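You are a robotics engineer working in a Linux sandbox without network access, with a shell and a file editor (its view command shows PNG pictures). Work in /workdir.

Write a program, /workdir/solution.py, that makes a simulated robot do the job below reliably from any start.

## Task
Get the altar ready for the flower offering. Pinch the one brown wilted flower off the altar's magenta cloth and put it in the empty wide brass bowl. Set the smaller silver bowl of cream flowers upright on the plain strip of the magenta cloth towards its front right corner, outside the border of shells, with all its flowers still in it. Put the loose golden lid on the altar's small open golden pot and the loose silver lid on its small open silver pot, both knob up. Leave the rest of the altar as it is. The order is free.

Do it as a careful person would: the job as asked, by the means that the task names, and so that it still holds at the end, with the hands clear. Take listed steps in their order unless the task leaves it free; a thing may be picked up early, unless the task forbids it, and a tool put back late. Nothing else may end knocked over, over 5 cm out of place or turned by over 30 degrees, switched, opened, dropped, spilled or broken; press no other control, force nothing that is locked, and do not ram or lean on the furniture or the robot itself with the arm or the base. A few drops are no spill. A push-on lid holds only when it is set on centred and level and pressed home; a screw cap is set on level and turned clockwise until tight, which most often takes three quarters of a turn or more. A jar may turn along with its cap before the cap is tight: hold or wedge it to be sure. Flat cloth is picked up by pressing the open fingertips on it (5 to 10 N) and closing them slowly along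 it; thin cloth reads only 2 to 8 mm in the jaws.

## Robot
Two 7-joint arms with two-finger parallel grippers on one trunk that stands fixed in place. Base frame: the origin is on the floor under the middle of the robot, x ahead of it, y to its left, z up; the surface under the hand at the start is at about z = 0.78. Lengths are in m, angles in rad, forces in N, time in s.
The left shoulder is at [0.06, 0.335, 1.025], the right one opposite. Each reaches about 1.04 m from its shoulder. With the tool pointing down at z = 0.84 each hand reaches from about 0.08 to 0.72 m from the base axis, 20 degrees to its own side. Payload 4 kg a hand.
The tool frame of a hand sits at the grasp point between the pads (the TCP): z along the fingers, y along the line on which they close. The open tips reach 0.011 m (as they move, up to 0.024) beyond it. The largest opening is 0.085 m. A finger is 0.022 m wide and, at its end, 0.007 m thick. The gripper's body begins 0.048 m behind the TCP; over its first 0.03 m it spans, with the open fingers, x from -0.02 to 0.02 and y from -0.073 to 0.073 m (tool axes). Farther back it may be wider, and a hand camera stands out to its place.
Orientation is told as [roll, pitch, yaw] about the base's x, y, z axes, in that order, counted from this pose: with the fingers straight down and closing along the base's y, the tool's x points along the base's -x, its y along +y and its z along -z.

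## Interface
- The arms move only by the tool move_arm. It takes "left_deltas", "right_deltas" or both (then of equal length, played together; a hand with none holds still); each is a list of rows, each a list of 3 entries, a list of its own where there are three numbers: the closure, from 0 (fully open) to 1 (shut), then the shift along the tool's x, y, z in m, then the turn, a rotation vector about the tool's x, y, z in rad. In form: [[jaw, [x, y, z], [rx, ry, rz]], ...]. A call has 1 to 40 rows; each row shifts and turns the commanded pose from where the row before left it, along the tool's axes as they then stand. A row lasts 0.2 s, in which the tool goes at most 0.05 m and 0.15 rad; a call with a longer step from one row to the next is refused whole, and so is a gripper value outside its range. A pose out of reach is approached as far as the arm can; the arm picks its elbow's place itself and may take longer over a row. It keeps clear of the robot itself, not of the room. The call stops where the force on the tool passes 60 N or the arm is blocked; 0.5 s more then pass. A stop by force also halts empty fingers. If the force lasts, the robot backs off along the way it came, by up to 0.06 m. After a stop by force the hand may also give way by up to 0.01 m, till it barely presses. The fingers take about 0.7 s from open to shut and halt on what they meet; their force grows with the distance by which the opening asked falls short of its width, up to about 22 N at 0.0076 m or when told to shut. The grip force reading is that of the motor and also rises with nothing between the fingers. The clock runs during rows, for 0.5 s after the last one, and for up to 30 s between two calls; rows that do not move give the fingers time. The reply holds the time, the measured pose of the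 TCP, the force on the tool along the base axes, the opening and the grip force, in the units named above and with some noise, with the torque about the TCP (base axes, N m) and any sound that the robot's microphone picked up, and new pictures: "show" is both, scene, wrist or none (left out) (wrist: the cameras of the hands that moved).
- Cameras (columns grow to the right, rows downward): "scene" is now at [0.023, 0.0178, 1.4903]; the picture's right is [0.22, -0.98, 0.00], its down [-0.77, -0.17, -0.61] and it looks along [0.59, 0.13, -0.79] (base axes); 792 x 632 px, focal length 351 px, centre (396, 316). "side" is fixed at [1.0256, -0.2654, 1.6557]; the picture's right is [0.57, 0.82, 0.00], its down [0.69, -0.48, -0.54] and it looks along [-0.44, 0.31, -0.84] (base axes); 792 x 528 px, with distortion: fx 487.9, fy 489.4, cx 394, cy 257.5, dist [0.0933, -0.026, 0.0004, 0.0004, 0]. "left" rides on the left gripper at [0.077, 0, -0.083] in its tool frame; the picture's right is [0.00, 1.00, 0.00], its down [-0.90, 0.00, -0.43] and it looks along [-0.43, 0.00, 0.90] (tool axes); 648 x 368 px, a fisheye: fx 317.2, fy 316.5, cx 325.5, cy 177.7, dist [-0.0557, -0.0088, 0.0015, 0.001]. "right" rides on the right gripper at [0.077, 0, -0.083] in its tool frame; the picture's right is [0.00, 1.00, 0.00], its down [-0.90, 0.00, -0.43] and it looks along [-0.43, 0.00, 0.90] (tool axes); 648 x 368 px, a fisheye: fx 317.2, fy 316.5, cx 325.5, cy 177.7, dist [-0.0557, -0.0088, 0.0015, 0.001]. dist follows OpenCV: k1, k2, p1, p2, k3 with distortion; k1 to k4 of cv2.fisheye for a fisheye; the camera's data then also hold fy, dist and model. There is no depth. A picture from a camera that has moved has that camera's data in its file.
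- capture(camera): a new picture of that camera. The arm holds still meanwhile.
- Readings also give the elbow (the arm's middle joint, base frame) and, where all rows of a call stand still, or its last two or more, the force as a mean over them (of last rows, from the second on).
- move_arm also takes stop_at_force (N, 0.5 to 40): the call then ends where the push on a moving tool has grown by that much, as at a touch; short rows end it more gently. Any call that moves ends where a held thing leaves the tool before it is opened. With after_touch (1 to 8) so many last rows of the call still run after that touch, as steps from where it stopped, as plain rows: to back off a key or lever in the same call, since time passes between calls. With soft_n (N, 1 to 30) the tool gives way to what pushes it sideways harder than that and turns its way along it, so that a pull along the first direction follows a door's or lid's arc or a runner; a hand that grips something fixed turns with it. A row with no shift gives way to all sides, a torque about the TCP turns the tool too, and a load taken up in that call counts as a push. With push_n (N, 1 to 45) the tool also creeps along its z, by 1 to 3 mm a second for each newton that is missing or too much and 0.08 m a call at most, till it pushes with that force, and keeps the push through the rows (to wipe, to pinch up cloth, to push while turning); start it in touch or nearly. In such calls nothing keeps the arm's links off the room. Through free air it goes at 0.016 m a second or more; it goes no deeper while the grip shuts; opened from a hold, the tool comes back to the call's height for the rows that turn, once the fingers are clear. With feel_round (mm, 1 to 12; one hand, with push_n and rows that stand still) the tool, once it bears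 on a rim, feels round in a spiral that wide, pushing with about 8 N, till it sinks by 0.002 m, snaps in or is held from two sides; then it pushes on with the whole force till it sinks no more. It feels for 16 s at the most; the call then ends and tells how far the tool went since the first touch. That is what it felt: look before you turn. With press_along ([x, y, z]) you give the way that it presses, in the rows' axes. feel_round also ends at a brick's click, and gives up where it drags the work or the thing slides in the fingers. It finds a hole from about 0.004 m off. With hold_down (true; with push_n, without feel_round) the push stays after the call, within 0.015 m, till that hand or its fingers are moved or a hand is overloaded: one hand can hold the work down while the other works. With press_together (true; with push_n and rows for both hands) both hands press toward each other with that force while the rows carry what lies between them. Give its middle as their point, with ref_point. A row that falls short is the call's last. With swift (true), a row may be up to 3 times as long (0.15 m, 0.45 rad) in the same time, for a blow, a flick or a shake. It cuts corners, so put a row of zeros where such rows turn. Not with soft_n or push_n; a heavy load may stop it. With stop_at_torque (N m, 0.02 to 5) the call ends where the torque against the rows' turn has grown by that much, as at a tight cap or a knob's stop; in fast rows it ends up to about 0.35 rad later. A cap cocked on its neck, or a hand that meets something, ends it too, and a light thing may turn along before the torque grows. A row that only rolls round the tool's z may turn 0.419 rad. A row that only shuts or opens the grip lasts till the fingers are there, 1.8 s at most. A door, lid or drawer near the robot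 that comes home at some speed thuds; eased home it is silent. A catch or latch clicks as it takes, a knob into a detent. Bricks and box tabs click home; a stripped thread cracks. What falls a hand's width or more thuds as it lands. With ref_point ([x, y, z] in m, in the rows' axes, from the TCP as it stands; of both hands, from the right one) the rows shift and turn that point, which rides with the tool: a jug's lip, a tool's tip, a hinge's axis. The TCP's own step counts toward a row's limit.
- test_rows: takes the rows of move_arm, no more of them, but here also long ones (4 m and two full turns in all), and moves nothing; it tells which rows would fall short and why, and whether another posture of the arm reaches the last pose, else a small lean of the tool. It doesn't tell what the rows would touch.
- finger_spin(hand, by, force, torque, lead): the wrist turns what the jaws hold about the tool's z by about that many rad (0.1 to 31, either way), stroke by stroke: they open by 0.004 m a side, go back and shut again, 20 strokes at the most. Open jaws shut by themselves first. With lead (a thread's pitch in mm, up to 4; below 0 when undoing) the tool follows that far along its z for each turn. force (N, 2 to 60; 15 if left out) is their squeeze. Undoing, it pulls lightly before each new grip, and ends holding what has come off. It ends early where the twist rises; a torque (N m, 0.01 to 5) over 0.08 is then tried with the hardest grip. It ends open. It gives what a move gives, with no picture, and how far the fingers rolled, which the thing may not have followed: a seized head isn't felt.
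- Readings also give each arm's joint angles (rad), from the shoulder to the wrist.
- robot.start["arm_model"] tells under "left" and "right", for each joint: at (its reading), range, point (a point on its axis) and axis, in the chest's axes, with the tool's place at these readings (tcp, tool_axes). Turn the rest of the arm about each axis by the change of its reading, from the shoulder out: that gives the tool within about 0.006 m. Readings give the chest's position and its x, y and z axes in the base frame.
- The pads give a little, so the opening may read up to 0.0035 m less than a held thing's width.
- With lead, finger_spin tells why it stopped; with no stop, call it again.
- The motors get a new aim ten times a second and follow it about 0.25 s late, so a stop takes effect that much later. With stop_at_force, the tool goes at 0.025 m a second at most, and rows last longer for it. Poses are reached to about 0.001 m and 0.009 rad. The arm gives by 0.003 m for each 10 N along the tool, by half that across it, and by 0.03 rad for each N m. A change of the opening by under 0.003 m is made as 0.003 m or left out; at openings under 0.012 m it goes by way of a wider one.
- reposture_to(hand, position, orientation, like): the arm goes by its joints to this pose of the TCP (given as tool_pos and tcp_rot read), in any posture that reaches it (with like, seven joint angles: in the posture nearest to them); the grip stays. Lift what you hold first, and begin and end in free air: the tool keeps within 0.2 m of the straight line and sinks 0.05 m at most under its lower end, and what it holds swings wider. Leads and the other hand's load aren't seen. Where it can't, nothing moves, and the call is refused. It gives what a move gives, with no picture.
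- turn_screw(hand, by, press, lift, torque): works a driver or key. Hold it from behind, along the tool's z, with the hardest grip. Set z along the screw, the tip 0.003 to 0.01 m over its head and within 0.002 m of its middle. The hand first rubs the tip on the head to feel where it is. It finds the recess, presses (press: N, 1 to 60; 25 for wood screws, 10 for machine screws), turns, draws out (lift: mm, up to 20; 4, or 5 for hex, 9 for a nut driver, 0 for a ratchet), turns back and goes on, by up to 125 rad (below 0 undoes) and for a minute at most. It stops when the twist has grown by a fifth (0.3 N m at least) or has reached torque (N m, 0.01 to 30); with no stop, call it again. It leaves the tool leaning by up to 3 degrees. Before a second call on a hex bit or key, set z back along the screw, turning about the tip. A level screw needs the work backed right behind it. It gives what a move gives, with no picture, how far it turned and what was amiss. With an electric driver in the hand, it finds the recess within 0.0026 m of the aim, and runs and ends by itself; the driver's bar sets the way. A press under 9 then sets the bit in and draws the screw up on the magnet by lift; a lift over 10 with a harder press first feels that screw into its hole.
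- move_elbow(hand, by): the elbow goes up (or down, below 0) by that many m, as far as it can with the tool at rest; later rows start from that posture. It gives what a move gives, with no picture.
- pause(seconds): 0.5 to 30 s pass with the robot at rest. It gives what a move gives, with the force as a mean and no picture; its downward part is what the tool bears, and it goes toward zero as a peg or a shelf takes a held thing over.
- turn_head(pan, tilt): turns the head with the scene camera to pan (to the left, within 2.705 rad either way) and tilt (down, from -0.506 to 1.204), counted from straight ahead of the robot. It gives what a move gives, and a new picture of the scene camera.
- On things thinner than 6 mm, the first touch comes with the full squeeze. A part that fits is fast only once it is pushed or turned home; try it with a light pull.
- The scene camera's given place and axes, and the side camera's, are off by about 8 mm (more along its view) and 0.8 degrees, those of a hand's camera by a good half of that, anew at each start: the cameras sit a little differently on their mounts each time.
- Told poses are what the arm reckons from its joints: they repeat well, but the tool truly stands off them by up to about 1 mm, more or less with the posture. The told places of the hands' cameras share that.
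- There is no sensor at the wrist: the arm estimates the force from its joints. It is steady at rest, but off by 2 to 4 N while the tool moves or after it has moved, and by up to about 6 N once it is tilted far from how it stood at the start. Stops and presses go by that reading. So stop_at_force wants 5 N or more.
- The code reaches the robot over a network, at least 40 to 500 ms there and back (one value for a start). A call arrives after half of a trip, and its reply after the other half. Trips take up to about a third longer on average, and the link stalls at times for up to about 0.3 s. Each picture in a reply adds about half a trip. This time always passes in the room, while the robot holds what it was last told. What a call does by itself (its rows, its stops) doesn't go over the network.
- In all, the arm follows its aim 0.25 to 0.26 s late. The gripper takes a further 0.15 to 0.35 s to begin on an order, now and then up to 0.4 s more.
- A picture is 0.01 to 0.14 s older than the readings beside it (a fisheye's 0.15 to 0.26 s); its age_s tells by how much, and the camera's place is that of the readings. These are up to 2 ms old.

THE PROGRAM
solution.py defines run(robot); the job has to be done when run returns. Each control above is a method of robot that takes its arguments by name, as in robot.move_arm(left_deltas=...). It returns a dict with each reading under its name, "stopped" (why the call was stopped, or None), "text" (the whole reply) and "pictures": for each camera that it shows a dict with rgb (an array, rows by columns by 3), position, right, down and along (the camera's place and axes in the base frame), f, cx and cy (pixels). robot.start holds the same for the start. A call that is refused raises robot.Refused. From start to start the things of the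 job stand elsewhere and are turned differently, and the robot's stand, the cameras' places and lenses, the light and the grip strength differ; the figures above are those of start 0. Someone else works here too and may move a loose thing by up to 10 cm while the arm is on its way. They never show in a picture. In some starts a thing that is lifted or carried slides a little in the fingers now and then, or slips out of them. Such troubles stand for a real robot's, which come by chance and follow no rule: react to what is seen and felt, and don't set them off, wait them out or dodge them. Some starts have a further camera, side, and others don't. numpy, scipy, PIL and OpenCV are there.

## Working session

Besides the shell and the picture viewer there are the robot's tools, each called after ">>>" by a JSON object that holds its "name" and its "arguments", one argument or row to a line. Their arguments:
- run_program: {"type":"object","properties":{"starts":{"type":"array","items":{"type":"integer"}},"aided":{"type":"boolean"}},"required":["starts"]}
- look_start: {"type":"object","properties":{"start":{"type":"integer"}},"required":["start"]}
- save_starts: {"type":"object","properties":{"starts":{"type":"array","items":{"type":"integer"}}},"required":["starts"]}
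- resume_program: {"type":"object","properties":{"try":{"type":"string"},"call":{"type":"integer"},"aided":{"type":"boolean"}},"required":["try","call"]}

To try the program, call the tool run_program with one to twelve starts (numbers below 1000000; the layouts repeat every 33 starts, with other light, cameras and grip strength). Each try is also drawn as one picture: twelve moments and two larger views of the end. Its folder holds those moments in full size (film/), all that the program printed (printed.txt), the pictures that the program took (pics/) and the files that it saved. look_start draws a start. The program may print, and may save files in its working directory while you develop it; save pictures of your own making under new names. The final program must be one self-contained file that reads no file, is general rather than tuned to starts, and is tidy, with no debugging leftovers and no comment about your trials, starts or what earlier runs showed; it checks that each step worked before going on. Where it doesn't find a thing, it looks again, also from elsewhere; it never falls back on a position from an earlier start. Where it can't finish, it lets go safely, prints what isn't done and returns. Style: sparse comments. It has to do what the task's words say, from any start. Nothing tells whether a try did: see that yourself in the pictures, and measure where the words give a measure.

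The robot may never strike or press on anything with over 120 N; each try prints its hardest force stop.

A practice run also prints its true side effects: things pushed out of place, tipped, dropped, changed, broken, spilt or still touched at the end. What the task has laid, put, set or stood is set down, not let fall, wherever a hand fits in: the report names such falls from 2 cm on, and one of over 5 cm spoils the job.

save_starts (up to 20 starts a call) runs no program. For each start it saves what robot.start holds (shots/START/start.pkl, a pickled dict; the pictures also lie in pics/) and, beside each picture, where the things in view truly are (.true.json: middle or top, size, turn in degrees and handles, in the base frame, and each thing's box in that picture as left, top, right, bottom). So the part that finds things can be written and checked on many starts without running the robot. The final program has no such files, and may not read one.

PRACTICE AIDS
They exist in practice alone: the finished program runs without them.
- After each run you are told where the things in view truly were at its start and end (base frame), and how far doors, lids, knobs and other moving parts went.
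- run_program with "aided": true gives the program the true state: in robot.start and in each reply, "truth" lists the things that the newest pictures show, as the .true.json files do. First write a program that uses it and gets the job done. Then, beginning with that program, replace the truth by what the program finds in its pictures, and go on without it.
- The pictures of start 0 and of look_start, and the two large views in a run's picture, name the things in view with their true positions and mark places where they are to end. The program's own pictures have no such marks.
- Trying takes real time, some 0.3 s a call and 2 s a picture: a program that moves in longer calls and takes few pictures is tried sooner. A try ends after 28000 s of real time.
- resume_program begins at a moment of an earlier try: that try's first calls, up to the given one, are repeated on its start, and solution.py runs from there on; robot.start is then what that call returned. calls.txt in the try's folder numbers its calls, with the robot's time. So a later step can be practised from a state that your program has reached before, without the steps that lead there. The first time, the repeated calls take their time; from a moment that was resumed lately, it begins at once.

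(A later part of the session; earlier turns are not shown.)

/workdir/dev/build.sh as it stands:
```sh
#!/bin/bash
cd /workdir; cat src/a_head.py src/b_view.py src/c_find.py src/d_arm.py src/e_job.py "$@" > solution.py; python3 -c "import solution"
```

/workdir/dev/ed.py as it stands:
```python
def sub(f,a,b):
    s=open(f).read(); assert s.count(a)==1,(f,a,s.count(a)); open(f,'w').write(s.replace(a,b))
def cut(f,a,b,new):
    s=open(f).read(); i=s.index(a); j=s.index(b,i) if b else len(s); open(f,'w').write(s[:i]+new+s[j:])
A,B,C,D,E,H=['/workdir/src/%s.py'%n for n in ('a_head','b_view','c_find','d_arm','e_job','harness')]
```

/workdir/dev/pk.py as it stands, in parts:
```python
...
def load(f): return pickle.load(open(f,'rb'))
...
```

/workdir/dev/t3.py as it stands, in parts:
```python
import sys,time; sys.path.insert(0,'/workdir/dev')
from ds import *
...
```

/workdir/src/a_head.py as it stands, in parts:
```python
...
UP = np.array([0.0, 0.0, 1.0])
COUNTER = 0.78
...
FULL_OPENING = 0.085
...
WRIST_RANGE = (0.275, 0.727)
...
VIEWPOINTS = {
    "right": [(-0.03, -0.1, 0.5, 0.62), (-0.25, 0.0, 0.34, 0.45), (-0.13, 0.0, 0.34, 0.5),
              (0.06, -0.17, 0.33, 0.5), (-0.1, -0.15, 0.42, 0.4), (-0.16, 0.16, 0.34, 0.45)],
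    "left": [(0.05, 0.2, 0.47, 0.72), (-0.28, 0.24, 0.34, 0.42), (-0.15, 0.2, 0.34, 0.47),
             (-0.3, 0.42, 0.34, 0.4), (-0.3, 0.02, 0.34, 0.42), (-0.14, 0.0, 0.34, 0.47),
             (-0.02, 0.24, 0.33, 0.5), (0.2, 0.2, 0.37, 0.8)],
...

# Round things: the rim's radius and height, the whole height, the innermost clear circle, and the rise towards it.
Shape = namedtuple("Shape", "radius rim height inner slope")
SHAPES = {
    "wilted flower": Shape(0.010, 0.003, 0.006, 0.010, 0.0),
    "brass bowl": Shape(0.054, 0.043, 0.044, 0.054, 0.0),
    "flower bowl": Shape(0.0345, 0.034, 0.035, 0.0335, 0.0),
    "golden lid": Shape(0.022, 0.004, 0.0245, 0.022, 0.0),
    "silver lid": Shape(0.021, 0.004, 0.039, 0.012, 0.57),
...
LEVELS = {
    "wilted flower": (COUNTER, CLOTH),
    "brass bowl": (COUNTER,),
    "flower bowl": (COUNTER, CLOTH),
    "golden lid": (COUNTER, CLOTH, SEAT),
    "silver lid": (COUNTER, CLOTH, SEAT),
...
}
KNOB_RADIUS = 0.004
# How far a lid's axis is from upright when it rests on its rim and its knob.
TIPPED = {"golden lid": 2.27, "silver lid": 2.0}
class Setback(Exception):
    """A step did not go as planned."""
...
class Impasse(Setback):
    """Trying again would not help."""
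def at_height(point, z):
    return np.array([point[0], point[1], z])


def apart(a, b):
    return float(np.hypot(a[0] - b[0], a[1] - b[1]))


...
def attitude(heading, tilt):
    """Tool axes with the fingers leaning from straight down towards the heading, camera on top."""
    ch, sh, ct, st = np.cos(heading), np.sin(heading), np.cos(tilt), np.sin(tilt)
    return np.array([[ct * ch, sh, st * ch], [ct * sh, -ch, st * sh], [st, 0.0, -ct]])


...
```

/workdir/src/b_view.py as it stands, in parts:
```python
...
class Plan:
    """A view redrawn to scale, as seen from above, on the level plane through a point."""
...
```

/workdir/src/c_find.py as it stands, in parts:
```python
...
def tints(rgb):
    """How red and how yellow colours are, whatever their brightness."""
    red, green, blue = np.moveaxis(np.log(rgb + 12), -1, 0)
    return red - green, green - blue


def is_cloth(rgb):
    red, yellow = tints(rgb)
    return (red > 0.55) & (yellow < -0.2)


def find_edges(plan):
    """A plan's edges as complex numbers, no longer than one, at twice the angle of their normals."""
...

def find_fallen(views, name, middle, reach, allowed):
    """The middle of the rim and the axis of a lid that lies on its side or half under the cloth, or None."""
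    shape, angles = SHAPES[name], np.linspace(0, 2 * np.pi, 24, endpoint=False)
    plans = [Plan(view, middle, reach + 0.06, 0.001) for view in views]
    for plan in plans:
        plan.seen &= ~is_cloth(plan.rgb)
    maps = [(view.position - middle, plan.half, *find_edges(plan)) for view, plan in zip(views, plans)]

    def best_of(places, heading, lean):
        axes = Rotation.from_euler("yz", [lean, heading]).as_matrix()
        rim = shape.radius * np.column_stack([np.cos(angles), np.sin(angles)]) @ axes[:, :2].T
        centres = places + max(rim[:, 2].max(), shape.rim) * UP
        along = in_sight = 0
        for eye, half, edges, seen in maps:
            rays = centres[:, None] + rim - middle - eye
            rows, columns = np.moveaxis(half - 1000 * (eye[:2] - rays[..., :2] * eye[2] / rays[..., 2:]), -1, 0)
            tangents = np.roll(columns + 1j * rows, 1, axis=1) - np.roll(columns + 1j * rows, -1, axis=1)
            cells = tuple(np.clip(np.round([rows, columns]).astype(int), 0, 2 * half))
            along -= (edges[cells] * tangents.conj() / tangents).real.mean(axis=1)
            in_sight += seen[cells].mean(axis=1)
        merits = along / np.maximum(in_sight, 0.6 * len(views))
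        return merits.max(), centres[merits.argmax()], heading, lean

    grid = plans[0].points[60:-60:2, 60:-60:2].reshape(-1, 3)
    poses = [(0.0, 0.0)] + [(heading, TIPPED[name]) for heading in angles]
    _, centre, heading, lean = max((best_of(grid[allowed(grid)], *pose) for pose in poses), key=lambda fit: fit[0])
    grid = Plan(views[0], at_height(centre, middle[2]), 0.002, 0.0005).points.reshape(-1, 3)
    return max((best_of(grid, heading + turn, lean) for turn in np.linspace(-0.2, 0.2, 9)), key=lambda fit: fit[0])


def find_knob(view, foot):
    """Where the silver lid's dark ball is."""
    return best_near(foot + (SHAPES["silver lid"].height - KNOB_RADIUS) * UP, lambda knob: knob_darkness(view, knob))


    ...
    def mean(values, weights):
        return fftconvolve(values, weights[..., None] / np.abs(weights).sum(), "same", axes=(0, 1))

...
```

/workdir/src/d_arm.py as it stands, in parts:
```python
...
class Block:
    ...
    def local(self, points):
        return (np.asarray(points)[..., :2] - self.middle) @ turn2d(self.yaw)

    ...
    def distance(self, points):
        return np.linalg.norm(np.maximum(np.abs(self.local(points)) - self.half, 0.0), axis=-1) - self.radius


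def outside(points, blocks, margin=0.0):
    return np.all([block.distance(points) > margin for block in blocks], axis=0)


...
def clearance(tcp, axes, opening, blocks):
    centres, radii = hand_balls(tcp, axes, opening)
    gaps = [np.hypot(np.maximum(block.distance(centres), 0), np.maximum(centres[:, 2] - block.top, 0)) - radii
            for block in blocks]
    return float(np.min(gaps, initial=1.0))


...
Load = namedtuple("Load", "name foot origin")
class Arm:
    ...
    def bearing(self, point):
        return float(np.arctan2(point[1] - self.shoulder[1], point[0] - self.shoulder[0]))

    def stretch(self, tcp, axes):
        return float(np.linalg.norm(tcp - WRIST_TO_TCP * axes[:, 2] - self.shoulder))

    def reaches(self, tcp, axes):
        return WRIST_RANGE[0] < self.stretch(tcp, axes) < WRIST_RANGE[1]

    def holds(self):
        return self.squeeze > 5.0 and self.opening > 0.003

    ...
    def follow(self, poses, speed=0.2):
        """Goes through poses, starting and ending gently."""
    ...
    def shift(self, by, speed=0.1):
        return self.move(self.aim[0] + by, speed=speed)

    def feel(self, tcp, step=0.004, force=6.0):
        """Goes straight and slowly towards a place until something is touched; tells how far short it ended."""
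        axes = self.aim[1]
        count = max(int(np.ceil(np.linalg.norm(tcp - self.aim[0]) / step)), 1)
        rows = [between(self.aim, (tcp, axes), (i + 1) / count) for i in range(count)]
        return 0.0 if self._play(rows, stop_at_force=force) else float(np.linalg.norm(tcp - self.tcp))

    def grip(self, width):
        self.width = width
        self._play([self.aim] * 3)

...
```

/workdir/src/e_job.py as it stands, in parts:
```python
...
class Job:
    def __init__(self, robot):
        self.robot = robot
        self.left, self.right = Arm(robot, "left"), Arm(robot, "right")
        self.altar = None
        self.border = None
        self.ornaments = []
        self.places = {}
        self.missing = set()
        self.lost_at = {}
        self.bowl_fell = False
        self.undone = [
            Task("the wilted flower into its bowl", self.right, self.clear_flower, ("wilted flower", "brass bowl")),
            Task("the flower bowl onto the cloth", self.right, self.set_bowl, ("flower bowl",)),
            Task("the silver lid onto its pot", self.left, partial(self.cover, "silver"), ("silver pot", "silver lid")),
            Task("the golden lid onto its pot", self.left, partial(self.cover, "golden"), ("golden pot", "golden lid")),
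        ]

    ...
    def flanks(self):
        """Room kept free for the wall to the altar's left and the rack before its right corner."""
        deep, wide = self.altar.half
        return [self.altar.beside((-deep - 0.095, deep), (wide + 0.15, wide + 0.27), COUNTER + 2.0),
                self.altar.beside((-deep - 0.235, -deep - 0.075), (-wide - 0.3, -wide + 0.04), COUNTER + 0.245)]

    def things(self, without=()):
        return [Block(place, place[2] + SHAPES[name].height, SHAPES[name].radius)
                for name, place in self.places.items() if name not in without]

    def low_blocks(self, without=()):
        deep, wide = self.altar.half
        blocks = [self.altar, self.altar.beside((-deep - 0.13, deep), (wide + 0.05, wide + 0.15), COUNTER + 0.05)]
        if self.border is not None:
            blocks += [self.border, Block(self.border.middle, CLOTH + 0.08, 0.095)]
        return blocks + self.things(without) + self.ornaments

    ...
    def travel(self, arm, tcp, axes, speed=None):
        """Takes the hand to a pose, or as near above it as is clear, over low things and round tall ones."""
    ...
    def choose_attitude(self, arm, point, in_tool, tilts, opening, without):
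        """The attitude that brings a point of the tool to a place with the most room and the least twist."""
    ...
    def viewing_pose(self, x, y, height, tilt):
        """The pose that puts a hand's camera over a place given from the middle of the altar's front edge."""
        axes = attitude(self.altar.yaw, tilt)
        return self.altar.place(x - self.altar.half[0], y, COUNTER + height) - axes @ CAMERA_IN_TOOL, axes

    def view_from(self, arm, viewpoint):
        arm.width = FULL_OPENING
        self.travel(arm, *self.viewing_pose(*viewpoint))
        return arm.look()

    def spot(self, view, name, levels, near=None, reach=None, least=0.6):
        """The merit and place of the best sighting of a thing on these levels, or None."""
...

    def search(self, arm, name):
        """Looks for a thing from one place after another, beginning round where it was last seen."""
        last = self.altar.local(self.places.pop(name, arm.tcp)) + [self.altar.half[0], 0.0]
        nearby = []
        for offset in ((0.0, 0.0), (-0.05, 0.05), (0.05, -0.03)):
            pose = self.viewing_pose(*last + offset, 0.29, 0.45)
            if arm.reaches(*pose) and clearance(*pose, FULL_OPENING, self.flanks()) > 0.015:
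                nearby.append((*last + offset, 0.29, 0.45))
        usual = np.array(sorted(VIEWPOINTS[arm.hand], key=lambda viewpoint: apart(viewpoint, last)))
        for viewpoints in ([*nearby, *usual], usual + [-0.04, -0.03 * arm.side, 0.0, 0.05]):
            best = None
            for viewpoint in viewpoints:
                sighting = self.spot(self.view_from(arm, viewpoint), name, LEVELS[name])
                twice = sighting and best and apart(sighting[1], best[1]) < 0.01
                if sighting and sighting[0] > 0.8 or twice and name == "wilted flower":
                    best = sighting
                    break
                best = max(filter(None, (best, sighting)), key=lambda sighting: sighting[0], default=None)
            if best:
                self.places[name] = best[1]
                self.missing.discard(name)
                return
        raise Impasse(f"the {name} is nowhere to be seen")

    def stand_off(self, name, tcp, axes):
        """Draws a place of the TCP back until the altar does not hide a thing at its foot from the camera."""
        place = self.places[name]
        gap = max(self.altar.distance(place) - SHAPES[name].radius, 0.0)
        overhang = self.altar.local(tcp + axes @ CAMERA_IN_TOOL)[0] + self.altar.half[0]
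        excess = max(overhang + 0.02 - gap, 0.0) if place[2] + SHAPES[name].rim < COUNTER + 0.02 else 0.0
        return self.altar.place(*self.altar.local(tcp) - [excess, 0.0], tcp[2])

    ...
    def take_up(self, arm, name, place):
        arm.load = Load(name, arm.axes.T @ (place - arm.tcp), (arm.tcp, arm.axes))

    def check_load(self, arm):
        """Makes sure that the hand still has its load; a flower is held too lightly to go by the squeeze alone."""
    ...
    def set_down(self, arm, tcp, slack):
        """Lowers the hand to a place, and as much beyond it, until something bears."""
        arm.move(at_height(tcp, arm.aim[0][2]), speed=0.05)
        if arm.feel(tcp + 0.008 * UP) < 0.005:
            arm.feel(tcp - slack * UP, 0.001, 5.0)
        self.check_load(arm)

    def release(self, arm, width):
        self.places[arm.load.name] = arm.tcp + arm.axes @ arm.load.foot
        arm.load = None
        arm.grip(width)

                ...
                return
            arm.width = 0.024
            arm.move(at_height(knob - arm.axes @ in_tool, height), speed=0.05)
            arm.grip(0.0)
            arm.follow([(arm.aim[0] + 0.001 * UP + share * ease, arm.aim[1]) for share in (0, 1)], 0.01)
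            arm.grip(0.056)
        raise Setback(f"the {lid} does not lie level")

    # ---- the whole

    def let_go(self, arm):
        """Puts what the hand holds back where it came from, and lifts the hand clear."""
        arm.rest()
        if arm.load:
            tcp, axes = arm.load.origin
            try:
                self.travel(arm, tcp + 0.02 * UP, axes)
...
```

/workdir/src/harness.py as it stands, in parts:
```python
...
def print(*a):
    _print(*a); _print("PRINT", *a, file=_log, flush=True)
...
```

View /tmp/a.png

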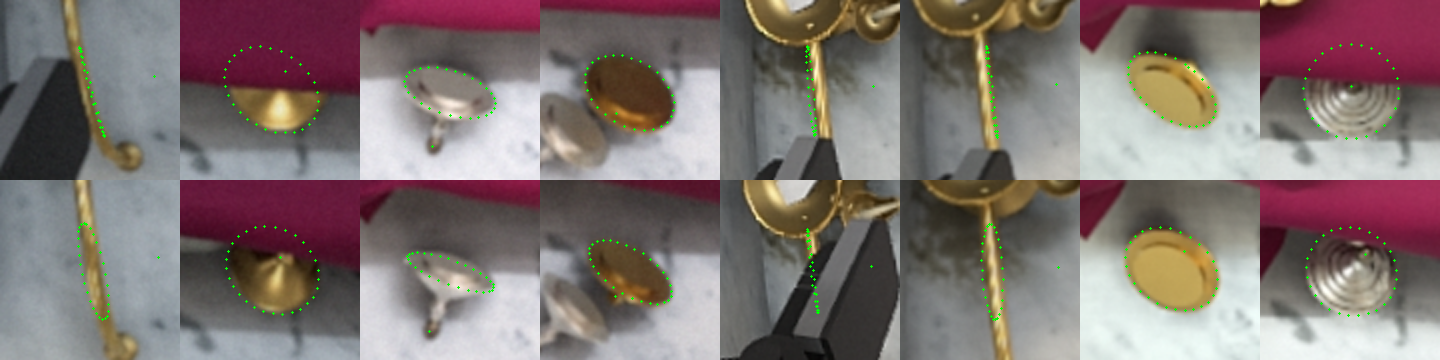

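```bash
cd /workdir && cat > /tmp/e.py <<'E'
import sys; sys.path.insert(0,'/workdir/dev')
from ed import *
cut(C,'def find_fallen(','def find_knob(','''def find_fallen(views, name, middle, reach, allowed, least=0.66):
    """The rim's middle and the axis's heading and lean for a lid that is tipped or half under the cloth, or None."""
    shape, angles = SHAPES[name], np.linspace(0, 2 * np.pi, 24, endpoint=False)
    low, high = (0.3, 2.5) if name == "golden lid" else (-2.5, 0.3)
    maps = []
    for view in views:
        plan = Plan(view, middle, reach + 0.06, 0.001)
        plan.seen &= ~is_cloth(plan.rgb)
        yellow = tints(cv2.GaussianBlur(plan.rgb, (0, 0), 3))[1]
        maps.append((view.position - middle, (low < yellow) & (yellow < high) | ~plan.seen, *find_edges(plan)))

    def cells(eye, points):
        rays = points - middle - eye
        return np.moveaxis(plan.half - (eye[:2] - rays[..., :2] * eye[2] / rays[..., 2:]) / plan.step, -1, 0)

    def read(values, places):
        return values[tuple(np.clip(np.round(places).astype(int), 0, len(values) - 1))]

    def fit(places, heading, lean):
        axes = Rotation.from_euler("yz", [lean, heading]).as_matrix()
        rim = shape.radius * np.column_stack([np.cos(angles), np.sin(angles)]) @ axes[:, :2].T
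        centres = places + max(rim[:, 2].max(), shape.rim) * UP
        along = in_sight = 0.0
        for eye, metal, edges, seen in maps:
            rays, ring = centres - middle - eye, cells(eye, centres[:, None] + rim)
            facing = np.minimum(np.abs(rays @ axes[:, 2]) / np.linalg.norm(rays, axis=1) / 0.4, 1.0) ** 2
            down, right = np.roll(ring, 1, axis=2) - np.roll(ring, -1, axis=2)
            match = (read(edges, ring) * np.exp(2j * np.arctan2(right, down))).real.mean(axis=1)
            along = along + facing * match * read(metal, cells(eye, centres))
            in_sight = in_sight + facing * read(seen, ring).mean(axis=1)
        merits = along / np.maximum(in_sight, 0.5 * len(views)) * allowed(places)
        return merits.max(), centres[merits.argmax()], heading, lean

    def best_round(place, extent, step, poses):
        places = Plan(views[0], at_height(place, middle[2]), extent, step).points.reshape(-1, 3)
        return max((fit(places, *pose) for pose in poses), key=lambda sighting: sighting[0])

    _, centre, heading, lean = best_round(middle, reach, 0.002, [(0.0, 0.0), *((a, TIPPED[name]) for a in angles)])
    merit, *pose = best_round(centre, 0.002, 0.0005, [(heading + a, lean) for a in np.linspace(-0.2, 0.2, 9)])
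    return pose if merit > least else None


''')
sub(A,'''# Round things:''','''# The same from a thing's last known place: from above it, and aslant under the cloth's hem.
FROM_ABOVE = [(0.0, 0.0, 0.29, 0.45), (-0.05, 0.05, 0.29, 0.45), (0.05, -0.03, 0.29, 0.45)]
ASLANT = [(-0.01, -0.09, 0.25, 0.5), (-0.13, -0.06, 0.23, 0.75), (-0.12, 0.05, 0.23, 0.7), (-0.01, 0.07, 0.25, 0.5)]

# Round things:''')
sub(A,'KNOB_RADIUS = 0.004\n','SURE = 0.8\nKNOB_RADIUS = 0.004\n')
sub(E,'''        self.lost_at = {}
''','''        self.false_leads = []
        self.lost_at = {}
''')
cut(E,'    def search(','    def stand_off','''    def viewpoints_round(self, arm, place, offsets):
        """Those of the viewpoints about a place that the hand can take."""
        viewpoints = np.add(offsets, [*self.altar.local(place) + [self.altar.half[0], 0.0], 0.0, 0.0])
        poses = [self.viewing_pose(*viewpoint) for viewpoint in viewpoints]
        return [viewpoint for viewpoint, pose in zip(viewpoints, poses)
                if 0.2 < arm.stretch(*pose) < WRIST_RANGE[1] and clearance(*pose, FULL_OPENING, self.flanks()) > 0.015]

    def scan(self, arm, name, viewpoints, best=(0.0, None)):
        """The merit and place of the best sighting from these viewpoints; a sure one ends the round."""
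        for viewpoint in viewpoints:
            if best[0] > SURE:
                break
            merit, place = self.spot(self.view_from(arm, viewpoint), name, LEVELS[name]) or (0.0, None)
            if name == "wilted flower" and merit and best[0] and apart(place, best[1]) < 0.01:
                merit = 1.0
            if merit > best[0] and all(lead != name or apart(place, spot) > 0.02 for lead, spot in self.false_leads):
                best = (merit, place)
        return best

    def search(self, arm, name):
        """Looks for a thing from one place after another, beginning round where it was last seen."""
        for _ in range(4):
            last = self.places.pop(name, arm.tcp)
            best = self.scan(arm, name, self.viewpoints_round(arm, last, FROM_ABOVE))
            if best[0] > SURE or name not in TIPPED or not self.rescue_lid(arm, name, last):
                break
        usual = np.array(sorted(VIEWPOINTS[arm.hand], key=lambda point: apart(self.viewing_pose(*point)[0], last)))
        merit, place = self.scan(arm, name, usual, best)
        if not merit:
            merit, place = self.scan(arm, name, usual + [-0.04, -0.03 * arm.side, 0.0, 0.05])
        if not merit:
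            raise Impasse(f"the {name} is nowhere to be seen")
        self.places[name] = place
        self.missing.discard(name)
        if name in TIPPED:
            self.false_leads.append((name, place))

''')
sub(E,'''        arm.load = Load(name, arm.axes.T @ (place - arm.tcp), (arm.tcp, arm.axes))
''','''        arm.load = Load(name, arm.axes.T @ (place - arm.tcp), (arm.tcp, arm.axes))
        self.false_leads.clear()
''')
sub(E,'''    # ---- the whole''','''    def grasp_for_fallen(self, arm, lid, point, in_tool, heading, lean):
        """The attitude in which to take a fallen lid, and the tilt that then stands it up or, lacking room, keeps it."""
        blocks, options = self.flanks() + self.low_blocks(), []
        tilts = np.linspace(-0.6, 1.0, 9)
        for turn in np.radians(np.arange(0, 360, 15)):
            for tilt in tilts:
                axes = attitude(heading + turn, tilt)
                poses = [point - axes @ in_tool - back * axes[:, 2] for back in (0.0, 0.04)]
                if np.cos(heading + turn - arm.bearing(point)) < -0.2 or not all(arm.reaches(p, axes) for p in poses):
                    continue
                room = min(clearance(pose, axes, arm.width, blocks) for pose in poses)
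                final = tilts[-1] if np.cos(turn) > 0 else tilts[0]
                if not (lean and abs(np.sin(turn)) < 0.3 and abs(final - tilt) > 1.3):
                    final = tilt
                options.append((150 * min(room, 0.005) + abs(final - tilt) + 0.3 * abs(np.cos(turn)), axes, final))
        if not options:
            raise Impasse(f"the {lid} has fallen out of reach")
        return max(options, key=lambda option: option[0])[1:]

    def rescue_lid(self, arm, lid, near):
        """Brings a lid that has fallen about here out onto the open counter; tells whether there was one."""
        front = -self.altar.half[0]
        views = [self.view_from(arm, viewpoint) for viewpoint in self.viewpoints_round(arm, near, ASLANT)]
        fallen = len(views) > 1 and find_fallen(
            views, lid, at_height(near, COUNTER), 0.12,
            lambda points: (self.altar.local(points)[..., 0] < front + 0.02) & outside(points, self.things()))
        if not fallen:
            return False

        def drawn_out(tcp):
            x, y = self.altar.local(tcp)
            return self.altar.place(min(x, front - 0.1), y, tcp[2] + 0.015)

        middle, heading, lean = fallen
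        point = middle if lean else at_height(middle, COUNTER + SHAPES[lid].height - KNOB_RADIUS)
        arm.width = 0.062 if lean else 0.03
        in_tool = np.array([0.0, 0.0, 0.014])
        axes, tilt = self.grasp_for_fallen(arm, lid, point, in_tool, heading, lean)
        tcp = point - axes @ in_tool
        self.places[lid] = at_height(middle, COUNTER)
        self.travel(arm, drawn_out(tcp - 0.04 * axes[:, 2]), axes)
        if arm.feel(tcp - 0.04 * axes[:, 2]) > 0.004 or arm.feel(tcp) > 0.008:
            raise Setback(f"the fingers met something on their way to the fallen {lid}")
        arm.grip(0.0)
        if not arm.holds():
            raise Setback(f"the grip missed the fallen {lid}")
        self.take_up(arm, lid, middle)
        arm.follow([(tcp + 0.003 * UP, axes), (drawn_out(tcp), axes)], 0.05)
        self.check_load(arm)

        others = self.things(without=(lid,))
        place = max((self.altar.place(front - x, y, point[2]) for x in (0.17, 0.24) for y in (0.19, 0.3)),
                    key=lambda place: min([0.12, *(block.distance(place) for block in others)]))
        axes = self.choose_attitude(arm, place, in_tool, (tilt,), 0.07, (lid,))
        self.travel(arm, place - axes @ in_tool + 0.02 * UP, axes)
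        self.set_down(arm, place - axes @ in_tool, 0.008)
        self.release(arm, 0.07)
        arm.shift(0.05 * UP)
        return True

    # ---- the whole''')
s=open(H).read()+'''
_fallen = find_fallen
def find_fallen(views, name, *a):
    r = _fallen(views, name, *a)
    _print("     F", name, len(views), r and (np.round(r[0], 4), np.round(r[1:], 2)), _S["last"].get(_NAMES[name]), file=_log)
    return r
'''
open(H,'w').write(s)
E
python3 /tmp/e.py
python3 - <<'E'
s=open('/workdir/dev/t3.py').read()
s=s.replace("ims=[]\n","ims=[]\nsrc=open('/workdir/src/c_find.py').read().replace('return pose if merit > least else None','return merit, *pose'); exec(src)\n",1)
open('/workdir/dev/t3.py','w').write(s)
E
python3 dev/t3.py; cat > /tmp/p.py <<'E'
import re,glob,pickle,numpy as np
from scipy.spatial.transform import Rotation as R
s=pickle.load(open('/workdir/shots/0/start.pkl','rb')); m=s['arm_model']['left']
def lat(q):
    P=np.array(m['point'],float); A=np.array(m['axis'],float)
    for i in range(7):
        r=R.from_rotvec(A[i]*(q[i]-m['at'][i])); P[i+1:]=P[i]+r.apply(P[i+1:]-P[i]) if i<6 else P[i+1:]; A[i+1:]=r.apply(A[i+1:]) if i<6 else A[i+1:]
    e=P[3]-P[1]; w=P[5]-P[1]; h=np.arctan2(w[1],w[0])
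    return -e[0]*np.sin(h)+e[1]*np.cos(h), e[2]
for f in sorted(glob.glob('/workdir/runs/024*/log.txt')+glob.glob('/workdir/runs/033*/log.txt')):
    L=[lat(eval(x)) for x in re.findall(r' l \d+ \[.* q (\[[^]]*\])',open(f).read())[2:]]
    print(f[14:25],len(L),np.round(np.percentile(np.array(L)[:,0],[0,50,95,100]),2),round(np.array(L)[:,1].min(),2))
    if '41' in f[20:]: print(np.round(np.array(L)[60:100,0],2))
E
python3 /tmp/p.py
```

```text
34 silver [([0.715, 0.171, 0.792], 115)] 0.62 [0.6925 0.3138 0.7991] [0.52 2.  ] 3.2
     next 0.45 [0.662 0.106 0.799]
34 golden [([0.685, 0.132, 0.792], 0)] 0.9 [0.6789 0.1372 0.7968] [5.61 2.27] 3.0
     next 0.32 [0.694 0.053 0.797]
36 silver [([0.638, 0.127, 0.792], 115)] 0.74 [0.6515 0.1231 0.7991] [2.83 2.  ] 3.1
     next 0.5 [0.666 0.166 0.799]
36 golden [([0.637, 0.098, 0.791], 130)] 0.96 [0.6436 0.0957 0.7968] [2.67 2.27] 2.9
     next 0.38 [0.682 0.011 0.797]
38 silver [([0.703, 0.209, 0.792], 114)] 0.8 [0.7182 0.2065 0.7991] [2.83 2.  ] 3.0
     next 0.61 [0.745 0.319 0.799]
39 silver [([0.675, 0.184, 0.799], 0)] 0.73 [0.6746 0.186  0.784 ] [0.05 0.  ] 3.0
     next 0.53 [0.692 0.309 0.799]
40 golden [([0.647, 0.216, 0.791], 130)] 0.98 [0.643  0.2194 0.7968] [5.61 2.27] 2.9
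     next 0.56 [0.676 0.263 0.797]
41 silver [([0.677, 0.145, 0.799], 0)] 0.84 [0.6754 0.1461 0.784 ] [-0.15  0.  ] 3.0
     next 0.48 [0.673 0.208 0.784]
024_start22 33 [-0.02  0.05  0.08  0.18] 0.23
024_start23 33 [-0.02  0.03  0.04  0.14] 0.23
024_start26 33 [-0.02  0.06  0.12  0.2 ] 0.23
024_start27 33 [-0.02  0.06  0.1   0.2 ] 0.16
024_start28 33 [-0.07  0.09  0.13  0.21] 0.2
024_start29 33 [-0.    0.07  0.1   0.18] 0.16
033_start34 115 [-0.14  0.15  0.3   0.31] 0.08
033_start36 186 [-0.13  0.03  0.18  0.23] 0.16
033_start38 105 [-0.2  -0.02  0.12  0.2 ] 0.19
033_start39 143 [-0.2   0.04  0.25  0.27] 0.16
033_start40 74 [-0.1   0.02  0.18  0.18] 0.26
033_start41 108 [-0.13  0.06  0.26  0.28] 0.12
[-0.1  -0.1  -0.1  -0.13 -0.07  0.05 -0.04  0.27  0.18  0.18  0.18  0.23
  0.23  0.22  0.28  0.28  0.28  0.28  0.23  0.23  0.23  0.23  0.21  0.23
  0.26  0.24  0.23  0.23  0.21  0.19  0.19  0.19  0.19  0.19  0.19  0.19
  0.18  0.18  0.18  0.18]
```

```bash
cd /workdir && cat > /tmp/e.py <<'E'
import sys; sys.path.insert(0,'/workdir/dev')
from ed import *
sub(E,"if 0.2 < arm.stretch(*pose) < WRIST_RANGE[1] and","if arm.reaches(*pose) and")
sub(A,"(-0.3, 0.42, 0.34, 0.4)","(-0.21, 0.42, 0.34, 0.12)")
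E
python3 /tmp/e.py; dev/build.sh src/harness.py src/droplid.py
```

```text
(no output)
```

>>> {"name": "run_program", "arguments": {
  "starts": [36,38,39,40],
  "aided": true
}}

```text
start 36: the program ran to its end; ended at 386 s after 223 calls; force stops 0; side effects: kumkum pot lid was dropped, not set down; picture: runs/034_start36/film.png
truly, at the start (base frame, m): wilted jasmine flower middle [0.704, -0.302, 0.857], turned 154.0 degrees; brass offering bowl middle [0.496, -0.191, 0.802], turned -31.0 degrees; small flower bowl middle [0.62, -0.101, 0.797], turned -90.0 degrees; magenta cloth top [0.765, -0.312, 0.855], turned -92.0 degrees; golden turmeric pot lid middle [0.511, 0.111, 0.792], turned 107.0 degrees; golden turmeric pot middle [0.76, 0.116, 0.868], turned -46.0 degrees; silver kumkum pot lid middle [0.37, 0.162, 0.799], turned 82.0 degrees; silver kumkum pot middle [0.859, 0.117, 0.867], turned 55.0 degrees; white tube rack middle [0.517, -0.475, 0.9], turned -88.0 degrees; shallow white basket middle [0.517, -0.475, 0.953], turned -88.0 degrees; cowrie shell middle [0.696, -0.223, 0.86], turned 92.0 degrees; cream jasmine flower middle [0.602, -0.101, 0.808], turned -24.0 degrees; cowrie shell middle [0.698, -0.198, 0.859], turned 87.0 degrees; cream jasmine flower middle [0.614, -0.118, 0.808], turned 13.0 degrees; cowrie shell middle [0.699, -0.172, 0.86], turned -93.0 degrees; cream jasmine flower middle [0.605, -0.109, 0.802], turned -178.0 degrees
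truly, at the end (base frame, m): wilted jasmine flower middle [0.704, -0.302, 0.857], turned 154.0 degrees; brass offering bowl middle [0.496, -0.191, 0.802], turned -31.0 degrees; small flower bowl middle [0.62, -0.101, 0.797], turned -90.0 degrees; magenta cloth top [0.765, -0.312, 0.855], turned -92.0 degrees; golden turmeric pot lid middle [0.759, 0.117, 0.89], turned 114.0 degrees; golden turmeric pot middle [0.76, 0.116, 0.868], turned -46.0 degrees; silver kumkum pot lid middle [0.675, 0.13, 0.799], turned 104.0 degrees; silver kumkum pot middle [0.859, 0.117, 0.867], turned 55.0 degrees; white tube rack middle [0.517, -0.475, 0.9], turned -88.0 degrees; shallow white basket middle [0.517, -0.475, 0.953], turned -88.0 degrees; teaspoon middle [0.495, -0.015, 0.787], turned -82.0 degrees; cowrie shell middle [0.707, -0.012, 0.86], turned -97.0 degrees; cowrie shell middle [0.706, 0.018, 0.859], turned 93.0 degrees; cowrie shell middle [0.705, -0.041, 0.86], turned 101.0 degrees; cream jasmine flower middle [0.602, -0.101, 0.808], turned -24.0 degrees; cowrie shell middle [0.708, 0.041, 0.86], turned 92.0 degrees
(emulated drop) silver lid [0.662 0.13  0.917] 0.002
the silver lid slipped out of the fingers
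the left hand did not get where it should
the left hand did not get where it should
the left hand did not get where it should
the left hand did not get where it should
the left hand did not get where it should
(emulated drop) golden lid [0.661 0.128 0.91 ] 0.003
the golden lid slipped out of the fingers
the left hand did not get where it should
the left hand did not get where it should
the left hand did not get where it should
the left hand did not get where it should
the left hand did not get where it should
the left hand did not get where it should
Not done: the silver lid onto its pot
END golden off 1 z 0.89 tilt 0; silver off 184 z 0.799 tilt 0; flower off 236; bowl off 256 tilt 0

start 38: the program ran to its end; ended at 756 s after 407 calls; force stops 0; side effects: kumkum pot lid was dropped, not set down; picture: runs/034_start38/film.png
truly, at the start (base frame, m): wilted jasmine flower middle [0.77, -0.241, 0.857], turned -90.0 degrees; brass offering bowl middle [0.546, -0.127, 0.802], turned 109.0 degrees; small flower bowl middle [0.67, -0.051, 0.797], turned -90.0 degrees; magenta cloth top [0.815, -0.263, 0.855], turned -92.0 degrees; golden turmeric pot lid middle [0.596, 0.2, 0.792], turned -169.0 degrees; golden turmeric pot middle [0.805, 0.158, 0.868], turned 179.0 degrees; silver kumkum pot lid middle [0.458, 0.336, 0.799], turned -8.0 degrees; silver kumkum pot middle [0.873, 0.153, 0.867], turned 49.0 degrees; white tube rack middle [0.567, -0.425, 0.9], turned -88.0 degrees; shallow white basket middle [0.567, -0.425, 0.953], turned -88.0 degrees; teaspoon middle [0.545, 0.035, 0.787], turned -82.0 degrees; cream jasmine flower middle [0.652, -0.051, 0.808], turned -24.0 degrees; cream jasmine flower middle [0.664, -0.069, 0.808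], turned 13.0 degrees; tamarind paste dish middle [0.56, 0.44, 0.787], turned -90.0 degrees; cowrie shell middle [0.746, -0.173, 0.86], turned 92.0 degrees; cowrie shell middle [0.748, -0.148, 0.859], turned 87.0 degrees
truly, at the end (base frame, m): wilted jasmine flower middle [0.77, -0.241, 0.857], turned -90.0 degrees; brass offering bowl middle [0.546, -0.127, 0.802], turned 109.0 degrees; small flower bowl middle [0.67, -0.051, 0.797], turned -90.0 degrees; magenta cloth top [0.815, -0.263, 0.855], turned -92.0 degrees; golden turmeric pot lid middle [0.804, 0.159, 0.89], turned 147.0 degrees; golden turmeric pot middle [0.805, 0.158, 0.868], turned 179.0 degrees; silver kumkum pot lid middle [0.764, 0.188, 0.799], turned -29.0 degrees; silver kumkum pot middle [0.873, 0.153, 0.867], turned 49.0 degrees; white tube rack middle [0.567, -0.425, 0.9], turned -88.0 degrees; shallow white basket middle [0.567, -0.425, 0.953], turned -88.0 degrees; tamarind paste dish middle [0.56, 0.44, 0.787], turned -90.0 degrees; long cotton wick middle [0.587, 0.562, 0.84], turned -150.0 degrees; brass oil lamp middle [0.6, 0.57, 0.815], turned -150.0 degrees; soap paste dish middle [0.56, -0.628, 0.787], turned -90.0 degrees
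(emulated drop) silver lid [0.714 0.205 0.918] 0.017
the silver lid slipped out of the fingers
the silver lid is out of reach
the silver lid is out of reach
the silver lid is not where it was
the silver lid is nowhere to be seen
(emulated drop) golden lid [0.7   0.18  0.908] 0.014
the golden lid slipped out of the fingers
the left hand did not get where it should
the golden lid is not where it was
Not done: the silver lid onto its pot
END golden off 1 z 0.89 tilt 0; silver off 114 z 0.799 tilt 0; flower off 251; bowl off 257 tilt 0

start 39: the program ran to its end; ended at 288 s after 159 calls; force stops 0; side effects: none; picture: runs/034_start39/film.png
truly, at the start (base frame, m): wilted jasmine flower middle [0.72, -0.241, 0.857], turned -90.0 degrees; brass offering bowl middle [0.515, -0.135, 0.802], turned -90.0 degrees; small flower bowl middle [0.62, -0.051, 0.797], turned -90.0 degrees; magenta cloth top [0.765, -0.262, 0.855], turned -92.0 degrees; golden turmeric pot lid middle [0.398, 0.159, 0.792], turned -122.0 degrees; golden turmeric pot middle [0.721, 0.169, 0.868], turned -75.0 degrees; silver kumkum pot lid middle [0.405, 0.326, 0.799], turned -98.0 degrees; silver kumkum pot middle [0.831, 0.161, 0.867], turned 5.0 degrees; white tube rack middle [0.517, -0.425, 0.9], turned -88.0 degrees; shallow white basket middle [0.517, -0.425, 0.953], turned -88.0 degrees; teaspoon middle [0.495, 0.035, 0.787], turned -82.0 degrees; cowrie shell middle [0.708, 0.091, 0.86], turned 92.0 degrees; soap paste dish middle [0.51, -0.628, 0.787], turned -90.0 degrees; cowrie shell middle [0.706, 0.068, 0.859], turned 93.0 degrees; cowrie shell middle [0.728, 0.096, 0.859], turned 1.0 degrees; cowrie shell middle [0.707, 0.038, 0.86], turned -97.0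 degrees
truly, at the end (base frame, m): wilted jasmine flower middle [0.72, -0.241, 0.857], turned -90.0 degrees; brass offering bowl middle [0.515, -0.135, 0.802], turned -90.0 degrees; small flower bowl middle [0.62, -0.051, 0.797], turned -90.0 degrees; magenta cloth top [0.765, -0.262, 0.855], turned -92.0 degrees; golden turmeric pot lid middle [0.72, 0.169, 0.89], turned -46.0 degrees; golden turmeric pot middle [0.721, 0.169, 0.868], turned -74.0 degrees; silver kumkum pot lid middle [0.831, 0.161, 0.896], turned -39.0 degrees; silver kumkum pot middle [0.831, 0.161, 0.867], turned 5.0 degrees; white tube rack middle [0.517, -0.425, 0.9], turned -88.0 degrees; shallow white basket middle [0.517, -0.425, 0.953], turned -88.0 degrees; tamarind paste dish middle [0.51, 0.44, 0.787], turned -90.0 degrees; long cotton wick middle [0.536, 0.562, 0.84], turned -150.0 degrees; brass oil lamp middle [0.55, 0.57, 0.815], turned -150.0 degrees; soap paste dish middle [0.51, -0.628, 0.787], turned -90.0 degrees; steel water pot middle [0.636, -0.482, 0.813], turned -90.0 degrees
(emulated drop) silver lid [0.651 0.197 0.929] 0.009
the silver lid slipped out of the fingers
(emulated drop) golden lid [0.658 0.184 0.935] 0.002
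the golden lid slipped out of the fingers
The altar is ready.
END golden off 1 z 0.89 tilt 0; silver off 0 z 0.896 tilt 0; flower off 231; bowl off 256 tilt 0

start 40: the program ran to its end; ended at 363 s after 224 calls; force stops 0; side effects: none; picture: runs/034_start40/film.png
truly, at the start (base frame, m): wilted jasmine flower middle [0.702, -0.205, 0.858], turned -58.0 degrees; brass offering bowl middle [0.515, -0.085, 0.802], turned -90.0 degrees; small flower bowl middle [0.62, -0.001, 0.797], turned -90.0 degrees; magenta cloth top [0.765, -0.213, 0.855], turned -92.0 degrees; golden turmeric pot lid middle [0.377, 0.132, 0.792], turned 69.0 degrees; golden turmeric pot middle [0.711, 0.196, 0.868], turned 5.0 degrees; silver kumkum pot lid middle [0.332, 0.334, 0.799], turned 115.0 degrees; silver kumkum pot middle [0.803, 0.211, 0.867], turned -105.0 degrees; white tube rack middle [0.517, -0.375, 0.9], turned -88.0 degrees; shallow white basket middle [0.517, -0.375, 0.953], turned -88.0 degrees; cowrie shell middle [0.696, -0.123, 0.86], turned 92.0 degrees; cowrie shell middle [0.698, -0.098, 0.859], turned 87.0 degrees; cream jasmine flower middle [0.614, -0.019, 0.808], turned 13.0 degrees; cream jasmine flower middle [0.602, -0.001, 0.808], turned -24.0 degrees; cowrie shell middle [0.699, -0.072, 0.86], turned -93.0 degrees; cowrie shell middle [0.706, -0.143, 0.86], turned -1.0 degrees
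truly, at the end (base frame, m): wilted jasmine flower middle [0.702, -0.205, 0.858], turned -58.0 degrees; brass offering bowl middle [0.515, -0.085, 0.802], turned -90.0 degrees; small flower bowl middle [0.62, -0.001, 0.797], turned -90.0 degrees; magenta cloth top [0.765, -0.213, 0.855], turned -92.0 degrees; golden turmeric pot lid middle [0.709, 0.188, 0.892], turned 120.0 degrees; golden turmeric pot middle [0.711, 0.193, 0.868], turned 5.0 degrees; silver kumkum pot lid middle [0.802, 0.21, 0.896], turned -179.0 degrees; silver kumkum pot middle [0.803, 0.211, 0.867], turned -105.0 degrees; white tube rack middle [0.517, -0.375, 0.9], turned -88.0 degrees; shallow white basket middle [0.517, -0.375, 0.953], turned -88.0 degrees; tamarind paste dish middle [0.51, 0.49, 0.787], turned -90.0 degrees; long cotton wick middle [0.537, 0.612, 0.84], turned -150.0 degrees; soap paste dish middle [0.51, -0.578, 0.787], turned -90.0 degrees; brass oil lamp middle [0.55, 0.62, 0.815], turned -150.0 degrees; steel water jug middle [0.55, -0.68, 0.843], turned -90.0 degrees; steel water pot middle [0.635, -0.432, 0.813], turned -90.0 degrees
(emulated drop) silver lid [0.649 0.226 0.933] 0.015
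the silver lid slipped out of the fingers
(emulated drop) golden lid [0.657 0.207 0.934] 0.007
the golden lid slipped out of the fingers
the golden lid is not on its pot
the golden lid is not on its pot
the golden lid is not on its pot
the golden lid is not on its pot
the golden lid is not on its pot
Not done: the golden lid onto its pot
END golden off 5 z 0.892 tilt 14; silver off 1 z 0.896 tilt 0; flower off 222; bowl off 257 tilt 0
```

```bash
cd /workdir && cp solution.py dev/sol_dev034.py && cp dev/sol_031.py solution.py && wc -l solution.py src/*.py && ls runs | tail -20 && cat dev/build.sh && cat dev/lg.sh
```

```text
  1151 solution.py
   107 src/a_head.py
   121 src/b_view.py
   272 src/c_find.py
    12 src/cheat.py
   170 src/d_arm.py
    21 src/drop.py
    32 src/dropbowl.py
    26 src/droplid.py
   610 src/e_job.py
    84 src/harness.py
    16 src/probe.py
    29 src/tiltexp.py
  2651 total
032_start207
032_start208
032_start209
032_start210
032_start211
032_start212
032_start215
032_start216
032_start217
032_start218
033_start34
033_start36
033_start38
033_start39
033_start40
033_start41
034_start36
034_start38
034_start39
034_start40
#!/bin/bash
cd /workdir; cat src/a_head.py src/b_view.py src/c_find.py src/d_arm.py src/e_job.py "$@" > solution.py; python3 -c "import solution"
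#!/bin/bash
# usage: lg.sh run from to : compact log lines between two call numbers
awk -v a=$2 -v b=$3 '/^[0-9]/{n=$1} n>=a&&n<=b' runs/$1/log.txt | sed -e 's/stopped in row \([0-9]*\) ([a-z]* hand): the force on the tool changed.*/TOUCH \1/' -e 's/ jasmine//;s/ turmeric//;s/ kumkum//;s/follow<//;s/, / /g' | { if [ -z "$4" ]; then sed 's/ q \[[^]]*\]//'; else cat; fi; }
```

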